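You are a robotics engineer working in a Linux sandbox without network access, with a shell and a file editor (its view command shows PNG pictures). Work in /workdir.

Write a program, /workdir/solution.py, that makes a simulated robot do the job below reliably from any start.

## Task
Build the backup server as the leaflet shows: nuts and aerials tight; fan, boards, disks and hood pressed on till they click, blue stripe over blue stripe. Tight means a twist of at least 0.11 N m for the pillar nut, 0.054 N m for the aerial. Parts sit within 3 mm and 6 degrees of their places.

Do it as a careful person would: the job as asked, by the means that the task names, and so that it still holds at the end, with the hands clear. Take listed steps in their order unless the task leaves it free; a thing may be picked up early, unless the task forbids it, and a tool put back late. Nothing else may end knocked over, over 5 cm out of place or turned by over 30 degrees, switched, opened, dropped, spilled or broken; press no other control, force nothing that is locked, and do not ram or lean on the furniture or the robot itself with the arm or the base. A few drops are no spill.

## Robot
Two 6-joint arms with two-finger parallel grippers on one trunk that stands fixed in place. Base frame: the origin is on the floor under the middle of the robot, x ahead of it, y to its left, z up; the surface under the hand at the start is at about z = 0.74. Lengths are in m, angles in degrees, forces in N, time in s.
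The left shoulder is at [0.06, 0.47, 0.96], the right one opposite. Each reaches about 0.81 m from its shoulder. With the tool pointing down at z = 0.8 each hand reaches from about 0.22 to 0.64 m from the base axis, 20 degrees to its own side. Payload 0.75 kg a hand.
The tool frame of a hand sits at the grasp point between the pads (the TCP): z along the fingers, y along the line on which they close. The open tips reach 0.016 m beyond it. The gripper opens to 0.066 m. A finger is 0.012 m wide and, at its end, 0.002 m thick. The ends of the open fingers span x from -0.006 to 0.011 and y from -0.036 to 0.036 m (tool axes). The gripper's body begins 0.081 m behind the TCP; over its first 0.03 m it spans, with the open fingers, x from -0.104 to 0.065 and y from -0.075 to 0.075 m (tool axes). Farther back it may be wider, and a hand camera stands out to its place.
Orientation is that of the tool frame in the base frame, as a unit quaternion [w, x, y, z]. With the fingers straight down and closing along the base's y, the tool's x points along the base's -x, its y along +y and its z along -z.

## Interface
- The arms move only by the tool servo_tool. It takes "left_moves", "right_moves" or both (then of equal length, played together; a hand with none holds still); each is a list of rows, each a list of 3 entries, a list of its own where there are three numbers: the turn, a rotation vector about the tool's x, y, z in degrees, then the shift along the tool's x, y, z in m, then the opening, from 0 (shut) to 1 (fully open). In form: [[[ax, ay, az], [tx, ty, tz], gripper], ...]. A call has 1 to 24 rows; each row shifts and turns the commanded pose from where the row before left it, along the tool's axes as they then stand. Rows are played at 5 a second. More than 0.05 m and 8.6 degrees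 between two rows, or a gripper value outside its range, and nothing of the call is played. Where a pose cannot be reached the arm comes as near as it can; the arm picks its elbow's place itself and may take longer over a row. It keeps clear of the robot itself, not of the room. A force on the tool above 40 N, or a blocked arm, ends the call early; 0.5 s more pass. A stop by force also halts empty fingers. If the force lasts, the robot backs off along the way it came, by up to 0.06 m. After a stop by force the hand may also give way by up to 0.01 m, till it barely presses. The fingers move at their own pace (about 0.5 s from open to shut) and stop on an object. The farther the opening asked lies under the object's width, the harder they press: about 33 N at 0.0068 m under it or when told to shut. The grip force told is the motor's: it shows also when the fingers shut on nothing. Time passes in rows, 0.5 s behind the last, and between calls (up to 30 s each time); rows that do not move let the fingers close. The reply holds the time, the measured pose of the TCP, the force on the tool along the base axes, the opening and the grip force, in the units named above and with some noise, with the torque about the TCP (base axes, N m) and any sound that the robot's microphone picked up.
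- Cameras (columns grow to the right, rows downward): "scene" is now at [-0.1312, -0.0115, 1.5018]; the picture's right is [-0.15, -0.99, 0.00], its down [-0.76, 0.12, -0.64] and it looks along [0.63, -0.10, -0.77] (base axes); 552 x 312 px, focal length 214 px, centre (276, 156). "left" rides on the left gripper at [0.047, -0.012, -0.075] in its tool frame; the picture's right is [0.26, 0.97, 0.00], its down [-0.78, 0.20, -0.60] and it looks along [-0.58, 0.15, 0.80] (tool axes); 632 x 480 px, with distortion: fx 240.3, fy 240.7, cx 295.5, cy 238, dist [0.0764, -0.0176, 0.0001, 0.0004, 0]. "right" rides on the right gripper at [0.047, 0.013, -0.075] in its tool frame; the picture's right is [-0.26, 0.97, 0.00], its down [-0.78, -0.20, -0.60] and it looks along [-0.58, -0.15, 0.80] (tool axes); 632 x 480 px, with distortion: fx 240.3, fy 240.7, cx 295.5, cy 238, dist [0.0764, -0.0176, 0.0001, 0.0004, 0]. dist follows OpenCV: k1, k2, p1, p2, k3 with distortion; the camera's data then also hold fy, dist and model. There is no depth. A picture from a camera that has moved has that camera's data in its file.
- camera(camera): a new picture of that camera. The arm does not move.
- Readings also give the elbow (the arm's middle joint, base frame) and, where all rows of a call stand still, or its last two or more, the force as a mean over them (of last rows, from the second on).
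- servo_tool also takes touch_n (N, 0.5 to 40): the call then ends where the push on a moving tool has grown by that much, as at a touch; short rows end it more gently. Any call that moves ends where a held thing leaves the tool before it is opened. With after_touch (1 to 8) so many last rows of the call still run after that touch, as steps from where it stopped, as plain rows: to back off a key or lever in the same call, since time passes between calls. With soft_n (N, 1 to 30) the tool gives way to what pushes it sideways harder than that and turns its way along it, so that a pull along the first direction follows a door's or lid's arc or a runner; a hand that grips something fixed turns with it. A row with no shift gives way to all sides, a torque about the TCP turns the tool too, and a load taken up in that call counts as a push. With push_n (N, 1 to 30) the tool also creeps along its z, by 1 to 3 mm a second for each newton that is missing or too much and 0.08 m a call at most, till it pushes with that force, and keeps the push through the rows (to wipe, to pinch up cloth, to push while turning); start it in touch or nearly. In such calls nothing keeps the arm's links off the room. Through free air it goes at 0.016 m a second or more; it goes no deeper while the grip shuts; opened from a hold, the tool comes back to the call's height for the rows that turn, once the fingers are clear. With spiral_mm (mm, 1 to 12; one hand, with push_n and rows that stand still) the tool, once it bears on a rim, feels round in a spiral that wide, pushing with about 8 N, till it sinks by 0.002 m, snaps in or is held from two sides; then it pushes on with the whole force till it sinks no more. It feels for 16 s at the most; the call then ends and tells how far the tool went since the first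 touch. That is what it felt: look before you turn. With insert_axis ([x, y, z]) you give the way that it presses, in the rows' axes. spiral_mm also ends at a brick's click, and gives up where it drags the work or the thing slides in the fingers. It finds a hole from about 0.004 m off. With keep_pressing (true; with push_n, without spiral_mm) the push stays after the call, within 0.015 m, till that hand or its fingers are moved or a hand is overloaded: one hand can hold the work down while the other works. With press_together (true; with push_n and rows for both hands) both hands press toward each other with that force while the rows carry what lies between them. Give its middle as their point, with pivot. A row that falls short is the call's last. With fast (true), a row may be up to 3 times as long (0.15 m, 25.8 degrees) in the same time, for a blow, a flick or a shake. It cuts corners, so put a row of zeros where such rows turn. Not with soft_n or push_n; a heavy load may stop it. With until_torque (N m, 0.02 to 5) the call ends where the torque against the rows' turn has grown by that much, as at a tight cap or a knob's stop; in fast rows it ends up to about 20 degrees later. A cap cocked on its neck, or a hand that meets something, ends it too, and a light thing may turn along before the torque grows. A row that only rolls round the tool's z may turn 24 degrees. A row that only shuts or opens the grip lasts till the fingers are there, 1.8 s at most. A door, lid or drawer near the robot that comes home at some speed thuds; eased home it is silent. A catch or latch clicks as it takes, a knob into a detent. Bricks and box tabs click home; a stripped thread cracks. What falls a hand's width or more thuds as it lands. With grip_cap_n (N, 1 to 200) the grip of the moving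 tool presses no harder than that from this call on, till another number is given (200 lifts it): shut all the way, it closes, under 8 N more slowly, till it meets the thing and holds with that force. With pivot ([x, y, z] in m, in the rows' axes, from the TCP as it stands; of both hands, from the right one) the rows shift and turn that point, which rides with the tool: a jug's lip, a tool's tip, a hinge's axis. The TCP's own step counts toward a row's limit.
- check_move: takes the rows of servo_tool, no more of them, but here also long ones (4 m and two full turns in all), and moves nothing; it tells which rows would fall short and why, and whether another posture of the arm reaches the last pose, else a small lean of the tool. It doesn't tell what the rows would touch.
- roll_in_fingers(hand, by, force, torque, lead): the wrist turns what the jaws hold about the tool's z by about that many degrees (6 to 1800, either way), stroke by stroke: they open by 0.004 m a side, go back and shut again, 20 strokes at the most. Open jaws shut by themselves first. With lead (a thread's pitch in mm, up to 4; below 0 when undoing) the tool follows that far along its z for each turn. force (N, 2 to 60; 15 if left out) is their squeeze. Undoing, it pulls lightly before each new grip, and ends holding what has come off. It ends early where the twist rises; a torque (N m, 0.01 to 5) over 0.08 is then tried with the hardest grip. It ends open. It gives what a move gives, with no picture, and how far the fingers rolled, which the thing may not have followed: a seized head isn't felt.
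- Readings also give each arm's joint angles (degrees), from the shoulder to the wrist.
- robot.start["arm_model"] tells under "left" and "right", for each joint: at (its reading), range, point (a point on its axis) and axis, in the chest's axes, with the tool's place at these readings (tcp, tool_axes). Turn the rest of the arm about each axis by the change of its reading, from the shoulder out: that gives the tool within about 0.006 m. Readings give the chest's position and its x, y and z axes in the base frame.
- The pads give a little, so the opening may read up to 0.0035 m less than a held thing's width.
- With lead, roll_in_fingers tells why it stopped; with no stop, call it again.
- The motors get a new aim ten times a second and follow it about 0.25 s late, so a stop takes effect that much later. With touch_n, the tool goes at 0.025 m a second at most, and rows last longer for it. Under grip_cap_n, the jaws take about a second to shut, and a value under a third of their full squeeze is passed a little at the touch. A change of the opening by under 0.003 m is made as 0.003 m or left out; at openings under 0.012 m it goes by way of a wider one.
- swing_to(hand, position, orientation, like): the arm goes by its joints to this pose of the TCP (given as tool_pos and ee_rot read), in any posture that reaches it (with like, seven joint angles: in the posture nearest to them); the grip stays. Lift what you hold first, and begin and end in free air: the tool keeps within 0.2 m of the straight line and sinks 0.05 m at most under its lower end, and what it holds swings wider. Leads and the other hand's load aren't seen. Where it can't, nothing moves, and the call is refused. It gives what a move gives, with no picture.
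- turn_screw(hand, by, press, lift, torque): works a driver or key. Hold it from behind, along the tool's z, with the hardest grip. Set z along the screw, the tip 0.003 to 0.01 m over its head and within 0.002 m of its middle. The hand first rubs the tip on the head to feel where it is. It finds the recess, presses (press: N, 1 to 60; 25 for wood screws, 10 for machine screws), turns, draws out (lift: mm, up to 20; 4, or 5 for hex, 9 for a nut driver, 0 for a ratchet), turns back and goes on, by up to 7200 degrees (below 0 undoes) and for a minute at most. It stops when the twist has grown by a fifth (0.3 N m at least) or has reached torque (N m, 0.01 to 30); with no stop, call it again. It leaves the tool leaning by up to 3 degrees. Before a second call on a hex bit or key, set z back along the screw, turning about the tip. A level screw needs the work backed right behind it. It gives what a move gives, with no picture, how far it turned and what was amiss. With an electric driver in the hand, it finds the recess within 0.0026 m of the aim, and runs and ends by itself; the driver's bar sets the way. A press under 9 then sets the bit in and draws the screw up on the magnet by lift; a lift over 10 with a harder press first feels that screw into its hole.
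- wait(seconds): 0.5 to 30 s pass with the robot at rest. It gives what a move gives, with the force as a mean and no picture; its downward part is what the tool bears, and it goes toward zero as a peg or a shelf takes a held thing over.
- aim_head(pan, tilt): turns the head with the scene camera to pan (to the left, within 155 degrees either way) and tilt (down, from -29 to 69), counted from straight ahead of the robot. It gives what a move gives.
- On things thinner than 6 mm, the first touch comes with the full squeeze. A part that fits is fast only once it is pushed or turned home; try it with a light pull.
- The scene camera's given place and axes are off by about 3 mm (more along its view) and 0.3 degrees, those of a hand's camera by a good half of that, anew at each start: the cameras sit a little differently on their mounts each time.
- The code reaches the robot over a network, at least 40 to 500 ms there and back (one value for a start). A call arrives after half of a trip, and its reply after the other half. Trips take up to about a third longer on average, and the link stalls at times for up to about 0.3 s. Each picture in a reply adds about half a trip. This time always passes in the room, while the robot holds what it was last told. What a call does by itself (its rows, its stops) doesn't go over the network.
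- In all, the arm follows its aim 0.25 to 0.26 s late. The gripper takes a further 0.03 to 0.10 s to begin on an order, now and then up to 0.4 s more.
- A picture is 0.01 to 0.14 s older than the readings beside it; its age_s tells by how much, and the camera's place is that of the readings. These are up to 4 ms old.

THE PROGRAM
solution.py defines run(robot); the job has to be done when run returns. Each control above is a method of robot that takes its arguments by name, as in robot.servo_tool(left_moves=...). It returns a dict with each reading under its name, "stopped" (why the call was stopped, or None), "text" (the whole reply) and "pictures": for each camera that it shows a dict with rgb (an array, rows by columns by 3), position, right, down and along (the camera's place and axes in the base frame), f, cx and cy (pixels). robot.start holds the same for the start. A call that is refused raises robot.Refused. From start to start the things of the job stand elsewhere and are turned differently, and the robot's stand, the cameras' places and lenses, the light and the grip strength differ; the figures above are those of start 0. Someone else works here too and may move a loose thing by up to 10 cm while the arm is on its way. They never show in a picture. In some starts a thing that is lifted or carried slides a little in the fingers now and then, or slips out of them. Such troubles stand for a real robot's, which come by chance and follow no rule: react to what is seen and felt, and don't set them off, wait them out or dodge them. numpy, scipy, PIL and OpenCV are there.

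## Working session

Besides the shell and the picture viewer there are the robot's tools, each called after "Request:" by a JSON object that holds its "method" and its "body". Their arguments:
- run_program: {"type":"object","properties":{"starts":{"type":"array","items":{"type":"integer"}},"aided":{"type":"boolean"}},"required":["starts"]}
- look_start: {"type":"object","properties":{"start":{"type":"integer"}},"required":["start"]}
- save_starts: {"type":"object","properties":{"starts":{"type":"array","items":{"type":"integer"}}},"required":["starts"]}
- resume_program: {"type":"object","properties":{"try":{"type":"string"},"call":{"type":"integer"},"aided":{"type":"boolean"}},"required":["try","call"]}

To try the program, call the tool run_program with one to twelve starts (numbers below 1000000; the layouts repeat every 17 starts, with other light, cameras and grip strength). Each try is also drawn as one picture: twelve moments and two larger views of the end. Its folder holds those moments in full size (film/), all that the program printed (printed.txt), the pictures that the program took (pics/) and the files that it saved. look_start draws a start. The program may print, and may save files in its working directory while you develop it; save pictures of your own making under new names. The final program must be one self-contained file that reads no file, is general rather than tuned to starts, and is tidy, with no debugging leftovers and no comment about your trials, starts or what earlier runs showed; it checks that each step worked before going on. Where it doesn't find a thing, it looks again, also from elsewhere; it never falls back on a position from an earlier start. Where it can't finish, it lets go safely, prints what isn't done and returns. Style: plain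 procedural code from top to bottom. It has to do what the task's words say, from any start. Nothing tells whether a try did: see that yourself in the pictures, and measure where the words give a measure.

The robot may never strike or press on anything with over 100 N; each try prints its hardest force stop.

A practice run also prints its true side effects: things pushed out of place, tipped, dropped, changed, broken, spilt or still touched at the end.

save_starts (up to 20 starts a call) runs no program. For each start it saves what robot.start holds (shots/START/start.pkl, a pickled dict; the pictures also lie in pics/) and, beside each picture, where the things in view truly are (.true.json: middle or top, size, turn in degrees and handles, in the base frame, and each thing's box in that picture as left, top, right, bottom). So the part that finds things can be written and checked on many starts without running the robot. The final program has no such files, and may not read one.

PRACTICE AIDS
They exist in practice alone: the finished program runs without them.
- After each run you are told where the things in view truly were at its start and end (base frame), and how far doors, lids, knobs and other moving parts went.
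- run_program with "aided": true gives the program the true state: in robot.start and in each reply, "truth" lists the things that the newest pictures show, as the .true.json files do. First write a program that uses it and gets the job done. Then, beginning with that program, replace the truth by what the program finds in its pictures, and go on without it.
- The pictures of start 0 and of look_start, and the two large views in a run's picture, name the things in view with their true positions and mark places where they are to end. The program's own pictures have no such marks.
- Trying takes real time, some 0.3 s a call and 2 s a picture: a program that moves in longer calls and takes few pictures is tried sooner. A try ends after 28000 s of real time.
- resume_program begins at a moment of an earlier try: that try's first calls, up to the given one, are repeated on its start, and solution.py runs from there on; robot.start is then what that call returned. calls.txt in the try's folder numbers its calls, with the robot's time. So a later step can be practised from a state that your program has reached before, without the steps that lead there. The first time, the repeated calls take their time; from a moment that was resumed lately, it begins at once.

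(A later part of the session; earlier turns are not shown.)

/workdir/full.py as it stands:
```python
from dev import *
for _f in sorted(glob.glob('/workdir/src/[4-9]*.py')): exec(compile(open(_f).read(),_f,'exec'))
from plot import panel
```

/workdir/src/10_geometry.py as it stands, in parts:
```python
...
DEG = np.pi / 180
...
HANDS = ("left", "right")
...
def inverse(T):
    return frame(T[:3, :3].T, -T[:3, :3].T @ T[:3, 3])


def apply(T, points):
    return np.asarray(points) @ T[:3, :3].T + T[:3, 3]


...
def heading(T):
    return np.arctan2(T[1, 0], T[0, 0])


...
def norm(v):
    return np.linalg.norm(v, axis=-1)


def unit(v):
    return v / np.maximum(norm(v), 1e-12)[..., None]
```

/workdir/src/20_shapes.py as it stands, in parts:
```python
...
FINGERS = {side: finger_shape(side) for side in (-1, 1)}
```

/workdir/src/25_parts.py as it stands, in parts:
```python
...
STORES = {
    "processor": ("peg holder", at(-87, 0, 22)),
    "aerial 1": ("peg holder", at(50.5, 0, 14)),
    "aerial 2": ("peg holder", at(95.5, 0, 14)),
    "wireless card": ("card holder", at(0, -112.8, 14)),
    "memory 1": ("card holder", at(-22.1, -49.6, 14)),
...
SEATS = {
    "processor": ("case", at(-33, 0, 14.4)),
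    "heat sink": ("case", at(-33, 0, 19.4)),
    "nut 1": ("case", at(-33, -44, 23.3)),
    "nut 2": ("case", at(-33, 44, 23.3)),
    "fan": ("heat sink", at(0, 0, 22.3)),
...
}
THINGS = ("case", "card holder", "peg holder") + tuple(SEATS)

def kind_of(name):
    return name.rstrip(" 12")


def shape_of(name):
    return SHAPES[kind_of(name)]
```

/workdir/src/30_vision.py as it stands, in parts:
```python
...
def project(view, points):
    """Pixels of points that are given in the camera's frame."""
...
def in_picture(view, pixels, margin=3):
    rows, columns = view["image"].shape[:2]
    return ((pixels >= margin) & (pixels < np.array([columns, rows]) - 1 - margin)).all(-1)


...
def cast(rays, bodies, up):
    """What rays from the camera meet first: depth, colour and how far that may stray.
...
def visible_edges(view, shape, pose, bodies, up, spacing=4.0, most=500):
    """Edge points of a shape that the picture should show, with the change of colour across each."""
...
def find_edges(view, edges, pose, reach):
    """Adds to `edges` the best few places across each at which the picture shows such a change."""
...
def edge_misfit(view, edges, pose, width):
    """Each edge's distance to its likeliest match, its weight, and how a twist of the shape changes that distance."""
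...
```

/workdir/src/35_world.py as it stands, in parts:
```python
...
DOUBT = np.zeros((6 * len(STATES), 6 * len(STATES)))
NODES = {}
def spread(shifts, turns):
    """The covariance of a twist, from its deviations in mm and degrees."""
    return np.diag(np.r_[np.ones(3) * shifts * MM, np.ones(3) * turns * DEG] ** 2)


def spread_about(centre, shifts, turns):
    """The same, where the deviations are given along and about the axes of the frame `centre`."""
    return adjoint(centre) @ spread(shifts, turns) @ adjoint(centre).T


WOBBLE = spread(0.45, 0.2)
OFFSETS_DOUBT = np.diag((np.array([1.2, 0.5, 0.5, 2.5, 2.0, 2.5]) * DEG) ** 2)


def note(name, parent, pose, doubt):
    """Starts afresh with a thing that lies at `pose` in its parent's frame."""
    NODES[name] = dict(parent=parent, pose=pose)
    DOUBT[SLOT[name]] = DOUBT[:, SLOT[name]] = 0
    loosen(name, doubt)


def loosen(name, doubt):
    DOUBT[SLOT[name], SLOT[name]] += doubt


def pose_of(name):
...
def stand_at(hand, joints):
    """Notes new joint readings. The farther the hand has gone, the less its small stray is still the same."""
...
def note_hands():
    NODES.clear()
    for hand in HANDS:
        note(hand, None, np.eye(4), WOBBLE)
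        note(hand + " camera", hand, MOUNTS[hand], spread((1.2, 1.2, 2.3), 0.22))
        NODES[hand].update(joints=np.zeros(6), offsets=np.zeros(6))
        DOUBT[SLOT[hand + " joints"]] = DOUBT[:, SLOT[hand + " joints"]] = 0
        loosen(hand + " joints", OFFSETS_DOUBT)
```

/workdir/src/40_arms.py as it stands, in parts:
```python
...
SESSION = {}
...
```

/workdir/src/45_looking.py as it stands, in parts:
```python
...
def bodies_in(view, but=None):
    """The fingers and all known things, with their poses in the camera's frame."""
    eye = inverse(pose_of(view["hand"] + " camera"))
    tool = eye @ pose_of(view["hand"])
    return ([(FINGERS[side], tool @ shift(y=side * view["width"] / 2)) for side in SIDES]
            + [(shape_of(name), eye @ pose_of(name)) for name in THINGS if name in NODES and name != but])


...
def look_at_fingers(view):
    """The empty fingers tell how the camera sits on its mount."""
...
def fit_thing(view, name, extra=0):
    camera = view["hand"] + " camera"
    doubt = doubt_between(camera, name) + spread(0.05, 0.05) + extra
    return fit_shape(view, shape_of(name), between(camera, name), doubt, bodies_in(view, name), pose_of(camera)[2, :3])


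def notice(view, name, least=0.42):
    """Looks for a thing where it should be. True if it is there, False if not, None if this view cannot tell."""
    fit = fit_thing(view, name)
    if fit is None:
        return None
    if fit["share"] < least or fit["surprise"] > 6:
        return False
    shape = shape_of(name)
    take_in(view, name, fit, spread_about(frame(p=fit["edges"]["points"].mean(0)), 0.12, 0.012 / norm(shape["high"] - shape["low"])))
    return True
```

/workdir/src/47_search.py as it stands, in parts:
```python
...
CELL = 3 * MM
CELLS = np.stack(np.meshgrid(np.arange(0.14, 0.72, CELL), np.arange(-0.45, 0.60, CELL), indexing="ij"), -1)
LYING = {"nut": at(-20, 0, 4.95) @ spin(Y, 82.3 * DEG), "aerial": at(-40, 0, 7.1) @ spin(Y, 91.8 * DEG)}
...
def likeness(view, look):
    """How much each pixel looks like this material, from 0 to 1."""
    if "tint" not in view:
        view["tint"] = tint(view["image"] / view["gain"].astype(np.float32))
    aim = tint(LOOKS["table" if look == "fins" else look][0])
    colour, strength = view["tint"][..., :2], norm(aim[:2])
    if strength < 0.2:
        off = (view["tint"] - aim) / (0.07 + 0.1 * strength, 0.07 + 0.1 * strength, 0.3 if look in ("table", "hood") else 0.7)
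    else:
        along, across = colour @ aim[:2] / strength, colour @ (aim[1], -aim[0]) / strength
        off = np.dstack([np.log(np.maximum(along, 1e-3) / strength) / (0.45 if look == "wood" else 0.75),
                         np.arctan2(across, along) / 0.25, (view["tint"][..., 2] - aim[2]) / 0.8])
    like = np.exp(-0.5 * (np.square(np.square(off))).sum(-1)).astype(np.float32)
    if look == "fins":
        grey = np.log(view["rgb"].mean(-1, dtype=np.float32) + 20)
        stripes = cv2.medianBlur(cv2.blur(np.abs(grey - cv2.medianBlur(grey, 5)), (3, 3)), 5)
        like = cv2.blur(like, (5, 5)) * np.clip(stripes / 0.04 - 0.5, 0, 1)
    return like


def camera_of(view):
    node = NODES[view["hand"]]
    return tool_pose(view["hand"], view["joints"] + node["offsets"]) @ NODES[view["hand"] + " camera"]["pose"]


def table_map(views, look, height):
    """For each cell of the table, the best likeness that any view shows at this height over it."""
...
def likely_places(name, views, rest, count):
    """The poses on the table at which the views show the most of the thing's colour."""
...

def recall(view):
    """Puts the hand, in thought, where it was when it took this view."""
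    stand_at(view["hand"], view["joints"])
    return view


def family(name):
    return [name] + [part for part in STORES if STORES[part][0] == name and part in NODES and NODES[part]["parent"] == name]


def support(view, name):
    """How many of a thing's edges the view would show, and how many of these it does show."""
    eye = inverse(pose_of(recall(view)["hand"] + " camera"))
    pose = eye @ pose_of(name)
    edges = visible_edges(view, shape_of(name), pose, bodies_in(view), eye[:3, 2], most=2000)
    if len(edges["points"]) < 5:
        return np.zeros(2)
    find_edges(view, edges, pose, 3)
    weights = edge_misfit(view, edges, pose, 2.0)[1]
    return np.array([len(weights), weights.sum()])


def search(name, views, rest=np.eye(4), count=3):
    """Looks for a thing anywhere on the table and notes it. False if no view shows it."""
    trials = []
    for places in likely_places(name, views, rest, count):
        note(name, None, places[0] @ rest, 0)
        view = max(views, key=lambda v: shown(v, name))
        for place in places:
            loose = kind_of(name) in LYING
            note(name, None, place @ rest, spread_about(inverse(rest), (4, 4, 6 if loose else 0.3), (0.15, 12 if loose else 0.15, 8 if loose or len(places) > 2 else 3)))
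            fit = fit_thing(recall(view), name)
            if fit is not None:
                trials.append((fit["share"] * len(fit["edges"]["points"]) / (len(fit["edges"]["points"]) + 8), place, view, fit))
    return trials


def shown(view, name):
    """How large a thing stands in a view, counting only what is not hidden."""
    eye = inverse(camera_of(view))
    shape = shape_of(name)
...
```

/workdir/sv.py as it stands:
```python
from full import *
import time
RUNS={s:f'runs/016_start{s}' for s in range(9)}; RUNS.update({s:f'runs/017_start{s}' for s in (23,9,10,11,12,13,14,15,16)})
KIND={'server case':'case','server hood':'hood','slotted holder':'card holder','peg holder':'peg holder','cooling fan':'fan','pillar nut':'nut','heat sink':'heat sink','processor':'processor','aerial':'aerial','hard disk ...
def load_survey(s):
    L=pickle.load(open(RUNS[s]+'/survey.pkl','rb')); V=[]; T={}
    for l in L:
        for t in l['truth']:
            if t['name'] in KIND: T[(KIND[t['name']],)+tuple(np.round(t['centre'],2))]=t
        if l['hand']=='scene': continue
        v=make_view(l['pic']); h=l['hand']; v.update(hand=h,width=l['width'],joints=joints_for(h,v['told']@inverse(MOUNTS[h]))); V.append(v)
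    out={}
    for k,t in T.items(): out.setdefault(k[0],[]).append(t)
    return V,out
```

View /workdir/v/a.png

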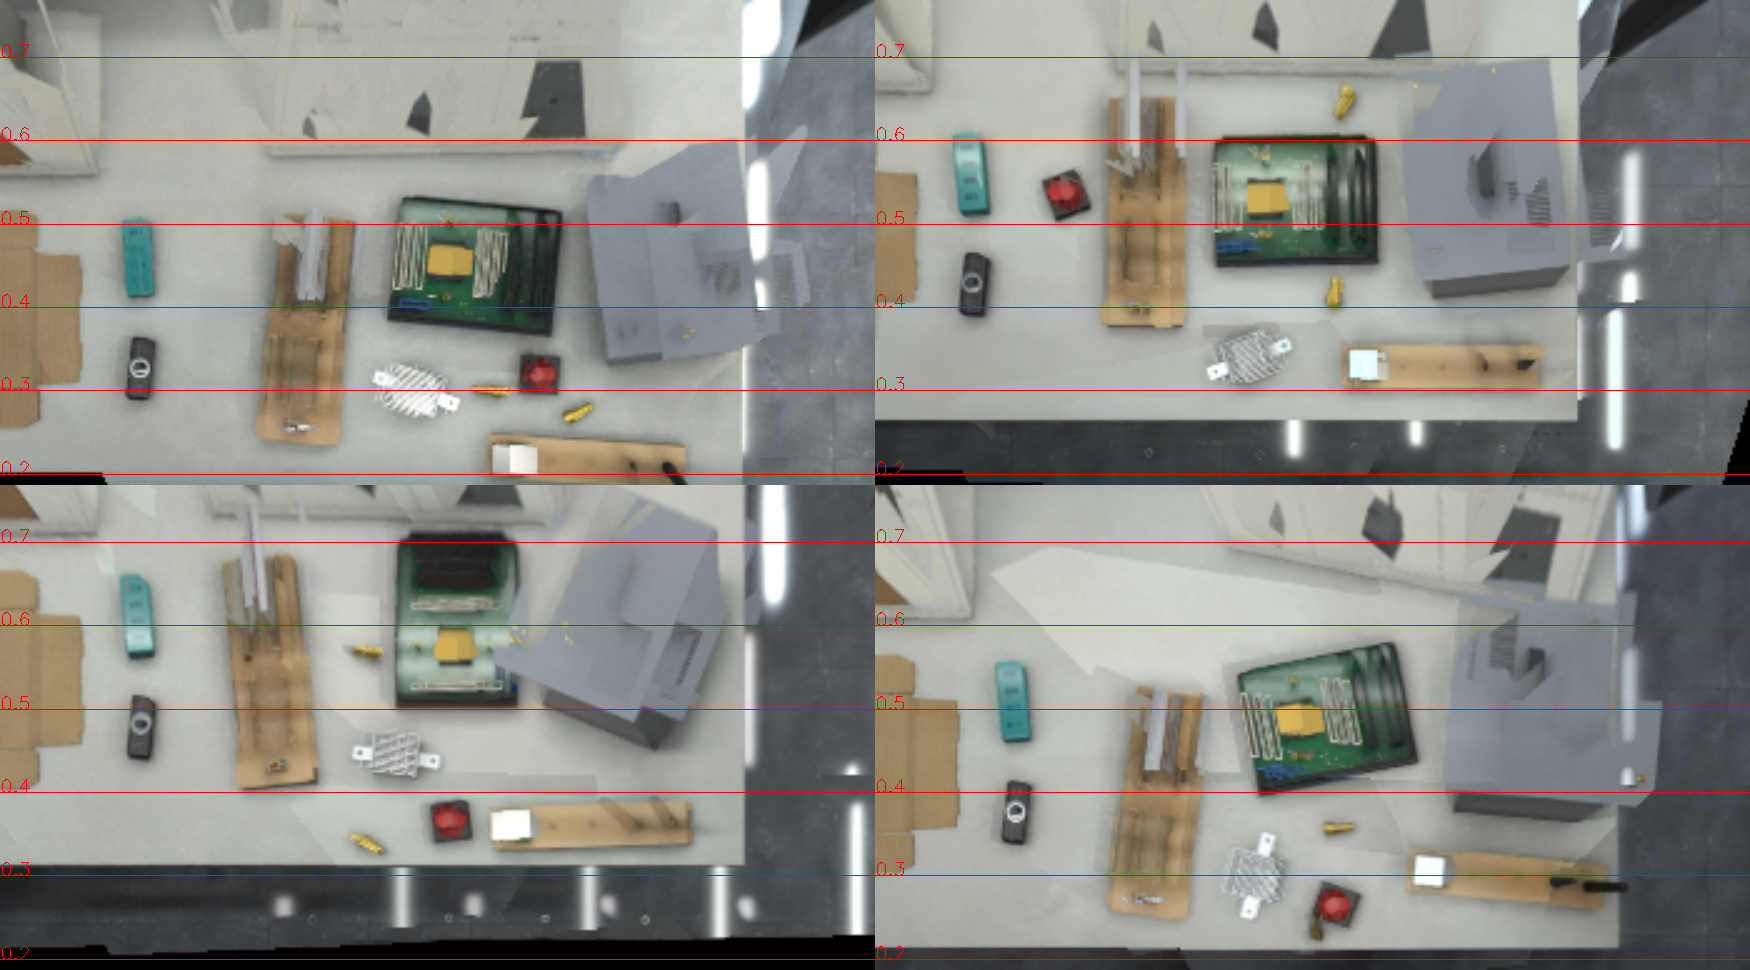

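```bash
cd /workdir && python3 - <<'E'
s=open('/workdir/src/47_search.py').read()
a=s.index('def recall(view)')
s=s[:a]+'''def recall(view):
    """Puts the hand, in thought, where it was when it took this view."""
    stand_at(view["hand"], view["joints"])
    return view


def shown(view, name):
    """How large a thing stands in a view, counting only what is not hidden."""
    eye, shape = inverse(camera_of(view)), shape_of(name)
    probes = np.array([(x, y, 0.8) for x in np.linspace(0, 1, 4) for y in np.linspace(0, 1, 4)])
    points = apply(eye @ pose_of(name), shape["low"] + (shape["high"] - shape["low"]) * probes)
    clear = in_picture(view, project(view, points)) & (points[:, 2] > 0.02)
    others = [body for body in bodies_in(recall(view), name) if name not in HOLDERS or body[0] in FINGERS.values()]
    clear &= cast(points / points[:, 2:], others, eye[:3, 2])[0] > points[:, 2]
    return clear.mean() ** 2 * max(-unit(points.mean(0)) @ eye[:3, 2], 0) / norm(points.mean(0))


def best_first(views, name):
    worth = [shown(view, name) for view in views]
    return [views[i] for i in np.argsort(worth)[::-1] if worth[i] > 0.05 * max(worth)]


def support(view, name):
    """The share of a thing's edges that the view shows at their places."""
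    eye = inverse(pose_of(recall(view)["hand"] + " camera"))
    pose = eye @ pose_of(name)
    edges = visible_edges(view, shape_of(name), pose, bodies_in(view), eye[:3, 2])
    if len(edges["points"]) < 8:
        return 0.25
    find_edges(view, edges, pose, 4)
    return edge_misfit(view, edges, pose, 2.5)[1].mean()


def lay(name, place, rest, shifts, turns):
    """Notes a thing as resting on the table; a holder is noted with its parts."""
    rolls = not np.allclose(rest, np.eye(4))
    note(name, None, place @ rest,
         spread_about(inverse(rest), (shifts, shifts, 7 if rolls else 0.2), (0.1, 15 if rolls else 0.1, turns)))
    for part, (holder, store) in STORES.items():
        if holder == name:
            note(part, name, store, spread((0.5, 0.5, 0.2), 1.0))


def search(name, views, rest=np.eye(4)):
    """Looks for a thing anywhere on the table and notes it. False if no view shows it."""
    trials = []
    for places in likely_places(name, views, rest, 3):
        turns = 3 if name in HOLDERS + ("case", "hood") else 9
        lay(name, places[0], rest, 4, turns)
        for view in best_first(views, name)[:1]:
            for place in places:
                lay(name, place, rest, 4, turns)
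                fit = fit_thing(recall(view), name)
                if fit is not None and fit["share"] > 0.3:
                    NODES[name]["pose"] = pose_of(view["hand"] + " camera") @ fit["pose"]
                    shares = [fit["share"]] + [support(view, part) for part in STORES if STORES[part][0] == name]
                    trials.append((np.mean(shares) * (1 - 5 / len(fit["edges"]["points"])), place, turns))
        if trials and max(trial[0] for trial in trials) > 0.62:
            break
    score, place, turns = max(trials, key=lambda trial: trial[0], default=(0, None, None))
    if score < 0.36:
        NODES.pop(name, None)
        for part in STORES:
            if STORES[part][0] == name:
                NODES.pop(part, None)
        return False
    lay(name, place, rest, 4, turns)
    for view in best_first(views, name):
        notice(recall(view), name)
    return True


def think_again(views):
    """Goes through the views once more from the present estimate, which is now near enough for every fit."""
    DOUBT[:] = 0
    for hand in HANDS:
        loosen(hand, WOBBLE)
        loosen(hand + " camera", MOUNT_DOUBT)
        loosen(hand + " joints", 0.15 * OFFSETS_DOUBT)
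        look_at_fingers(recall(next(view for view in views if view["hand"] == hand)))
    found = [name for name in THINGS if name in NODES and NODES[name]["parent"] is None]
    for name in found:
        rest = LYING.get(kind_of(name), np.eye(4))
        lay(name, pose_of(name) @ inverse(rest), rest, 4, 3)
    for name in found:
        for view in best_first(views, name):
            notice(recall(view), name)


def covered(name, margin):
    """The cells of the table that lie under a thing or within this margin of it."""
    shape, pose = shape_of(name), pose_of(name)
    corners = apply(pose, shape["low"] + (shape["high"] - shape["low"]) * np.array(list(np.ndindex(2, 2, 2))))
    cells = np.zeros(CELLS.shape[:2], np.uint8)
    cv2.fillConvexPoly(cells, cv2.convexHull(np.round((corners[:, :2] - CELLS[0, 0])[:, ::-1] / CELL).astype(np.int32)), 1)
    return cv2.distanceTransform(1 - cells, cv2.DIST_L2, 5) * CELL <= margin


def map_the_table(views):
    """Notes for each cell how far it is from the table's edges and from things that are no part of the job."""
    bare = table_map(views, "table", 0) > 0.3
    under = np.any([covered(name, 0) for name in THINGS], axis=0)
    rows, columns = np.flatnonzero(under.any(1)), np.flatnonzero(under.any(0))
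    SESSION["far"] = CELLS[rows[-1], 0, 0] + 0.01
    plain = cv2.morphologyEx(bare.astype(np.uint8), cv2.MORPH_OPEN, np.ones((13, 13))) > 0
    near = np.flatnonzero(plain[:, columns[0]:].mean(1) > 0.15)[0]
    right = np.flatnonzero(plain[near:].mean(0) > 0.04)[0]
    bare |= np.any([covered(name, 0.045 if name == "hood" else 0.02) for name in THINGS], axis=0)
    bare[:near] = bare[rows[-1]:] = bare[:, :right] = False
    bare = cv2.medianBlur(bare.astype(np.uint8), 5)
    SESSION["bare"] = cv2.distanceTransform(np.pad(bare, 1), cv2.DIST_L2, 5)[1:-1, 1:-1] * CELL
'''
s=s.replace('0.3 if look in ("table", "hood") else 0.7)','{"table": 0.5, "hood": 0.3}.get(look, 0.7))')
open('/workdir/src/47_search.py','w').write(s)
s=open('/workdir/src/25_parts.py').read()
s=s.replace('THINGS = ("case", "card holder", "peg holder") + tuple(SEATS)','HOLDERS = ("card holder", "peg holder")\nTHINGS = ("case",) + HOLDERS + tuple(SEATS)')
open('/workdir/src/25_parts.py','w').write(s)
s=open('/workdir/src/35_world.py').read()
s=s.replace('WOBBLE = spread(0.45, 0.2)\n','WOBBLE = spread(0.45, 0.2)\nMOUNT_DOUBT = spread((1.2, 1.2, 2.3), 0.22)\n').replace('MOUNTS[hand], spread((1.2, 1.2, 2.3), 0.22))','MOUNTS[hand], MOUNT_DOUBT)')
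open('/workdir/src/35_world.py','w').write(s)
s=open('/workdir/src/45_looking.py').read()
s=s.replace('least=0.42','least=0.4')
open('/workdir/src/45_looking.py','w').write(s)
s=open('/workdir/src/47_search.py').read()
s=s.replace('name not in HOLDERS or body[0] in FINGERS.values()]','name not in HOLDERS or any(body[0] is f for f in FINGERS.values())]')
s=s.replace('''    others = [body for body in bodies_in(recall(view), name) if name not in HOLDERS or any(body[0] is f for f in FINGERS.values())]
    clear &= cast(points / points[:, 2:], others, eye[:3, 2])[0] > points[:, 2]
''','''    others = bodies_in(recall(view), name)[:len(FINGERS) if name in HOLDERS else None]
    clear &= cast(points / points[:, 2:], others, eye[:3, 2])[0] > points[:, 2]
''')
open('/workdir/src/47_search.py','w').write(s)
E
cat > t_search.py <<'E'
from sv import *
def err(name,P,T):
    k=kind_of(name); c=apply(P,(shape_of(name)['low']+shape_of(name)['high'])/2)
    t=min(T[k],key=lambda t:norm(t['centre'][:2]-c[:2])); sym={'fan':90,'heat sink':180,'nut':360}.get(k,360)
    dy=(heading(P)/DEG-t['yaw']+sym/2)%sym-sym/2 if k!='nut' else np.arccos(P[2,2])/DEG-t['tilt']
    return '%d,%d,%d/%d'%(*np.round((c-t['centre'])*1000,0),round(dy))
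def survey_offline(s):
    V,T=load_survey(s); note_hands()
    for h in HANDS: look_at_fingers(recall([v for v in V if v['hand']==h][0]))
    N=('case','hood','card holder','peg holder','fan','heat sink','nut 1','nut 2')
    ok=[search(name,V,LYING.get(kind_of(name),np.eye(4))) for name in N]
    think_again(V)
    return V,T,N,ok
if __name__=='__main__':
  ims=[]
  for s in map(int,sys.argv[1:]):
    t0=time.time(); V,T,N,ok=survey_offline(s)
    print(s,' '.join(n[:4]+':'+(err(n,pose_of(n),T) if o else 'MISSING') for n,o in zip(N,ok)),round(time.time()-t0),flush=True)
    if all(ok):
        map_the_table(V); pickle.dump((NODES,DOUBT,dict(SESSION)),open(f'/tmp/world{s}.pkl','wb'))
E
(OMP_NUM_THREADS=1 python3 t_search.py 0 1 2 3 4 5 6 7 8 > /tmp/a.txt 2>&1 &  OMP_NUM_THREADS=1 python3 t_search.py 23 9 10 11 12 13 14 15 16 > /tmp/b.txt 2>&1; wait); cat /tmp/a.txt /tmp/b.txt
```

```text
0 case:-3,2,-1/0 hood:-1,1,0/0 card:-5,2,0/0 peg :-3,1,0/1 fan:-3,2,0/0 heat:-3,1,0/0 nut :-2,1,-3/7 nut :-2,-1,-4/-1 8
1 case:5,-1,-1/0 hood:5,-2,0/0 card:4,0,0/0 peg :5,-3,0/0 fan:3,-1,0/0 heat:4,-1,0/0 nut :5,-3,-4/-2 nut :MISSING 7
2 case:1,1,-1/0 hood:1,1,0/0 card:0,2,0/0 peg :0,0,0/0 fan:0,1,0/-1 heat:0,1,0/0 nut :1,2,-2/1 nut :0,1,-2/-1 6
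3 case:0,4,-1/1 hood:1,3,0/1 card:-2,3,0/0 peg :0,1,0/1 fan:1,1,0/0 heat:0,2,0/0 nut :0,4,-5/-1 nut :3,1,-3/1 7
4 case:3,3,-1/0 hood:5,4,0/0 card:2,5,0/0 peg :4,3,0/1 fan:1,4,0/1 heat:2,3,0/1 nut :6,2,-5/-1 nut :6,3,-5/1 7
5 case:3,-2,-1/0 hood:3,-3,0/0 card:5,-1,0/-1 peg :3,-2,0/0 fan:3,-1,0/-1 heat:5,-2,0/0 nut :3,-1,-4/1 nut :2,-2,-5/0 7
6 case:1,-5,0/-1 hood:-2,-5,0/0 card:4,-3,0/-1 peg :MISSING fan:0,-3,0/0 heat:2,-2,0/-1 nut :0,-3,-6/4 nut :1,-3,-4/-2 7
7 case:6,4,-1/1 hood:8,3,0/0 card:5,4,0/0 peg :6,1,0/0 fan:5,2,0/0 heat:6,2,0/1 nut :9,-1,-7/-2 nut :MISSING 6
8 case:1,-2,-1/0 hood:0,-2,0/0 card:0,-1,0/0 peg :0,-1,0/0 fan:1,-2,0/0 heat:0,-2,0/1 nut :2,-2,-4/0 nut :0,-2,-4/3 8
23 case:0,-7,-1/-1 hood:-3,-7,0/-1 card:4,-5,0/-1 peg :-2,-3,0/-1 fan:-2,-4,0/-1 heat:1,-5,0/-1 nut :0,-5,-5/1 nut :-2,-5,-5/4 8
9 case:1,-2,-1/0 hood:1,-2,0/0 card:1,-1,0/0 peg :-1,0,0/0 fan:0,-1,0/0 heat:0,-1,0/0 nut :0,-1,-3/-2 nut :1,-2,-5/-2 6
10 case:1,2,-1/1 hood:3,1,0/1 card:0,2,0/1 peg :2,2,0/0 fan:0,0,0/0 heat:1,1,0/1 nut :7,2,-8/3 nut :-1,-3,-12/-1 7
11 case:2,-4,-1/0 hood:1,-4,0/0 card:3,-3,0/0 peg :1,-2,0/0 fan:2,-3,0/0 heat:2,-3,0/0 nut :2,-1,-5/5 nut :2,-2,-5/-3 7
12 case:-5,1,-1/0 hood:-4,1,0/1 card:-5,2,0/0 peg :-4,0,0/0 fan:-5,1,0/0 heat:-5,0,0/0 nut :-5,0,-3/-2 nut :-4,0,-4/0 8
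13 case:3,4,-1/0 hood:3,3,0/0 card:3,5,0/0 peg :3,2,0/0 fan:3,4,0/0 heat:3,2,0/1 nut :5,3,-5/-1 nut :5,4,-2/4 6
14 case:1,-1,-1/0 hood:0,-1,0/0 card:0,-1,0/0 peg :0,0,0/0 fan:0,-1,0/0 heat:0,1,0/0 nut :1,0,-3/2 nut :0,1,-4/0 6
15 case:-2,-1,-1/-1 hood:-4,-1,0/0 card:-2,-1,0/0 peg :-4,-1,0/0 fan:-1,0,0/0 heat:-2,-1,0/0 nut :-3,-3,-7/1 nut :-2,-1,-4/-1 7
16 case:1,-1,-1/-1 hood:0,-1,0/0 card:3,1,0/-1 peg :0,0,0/0 fan:3,2,0/0 heat:2,1,0/0 nut :1,2,-6/-1 nut :1,1,-7/0 7
```

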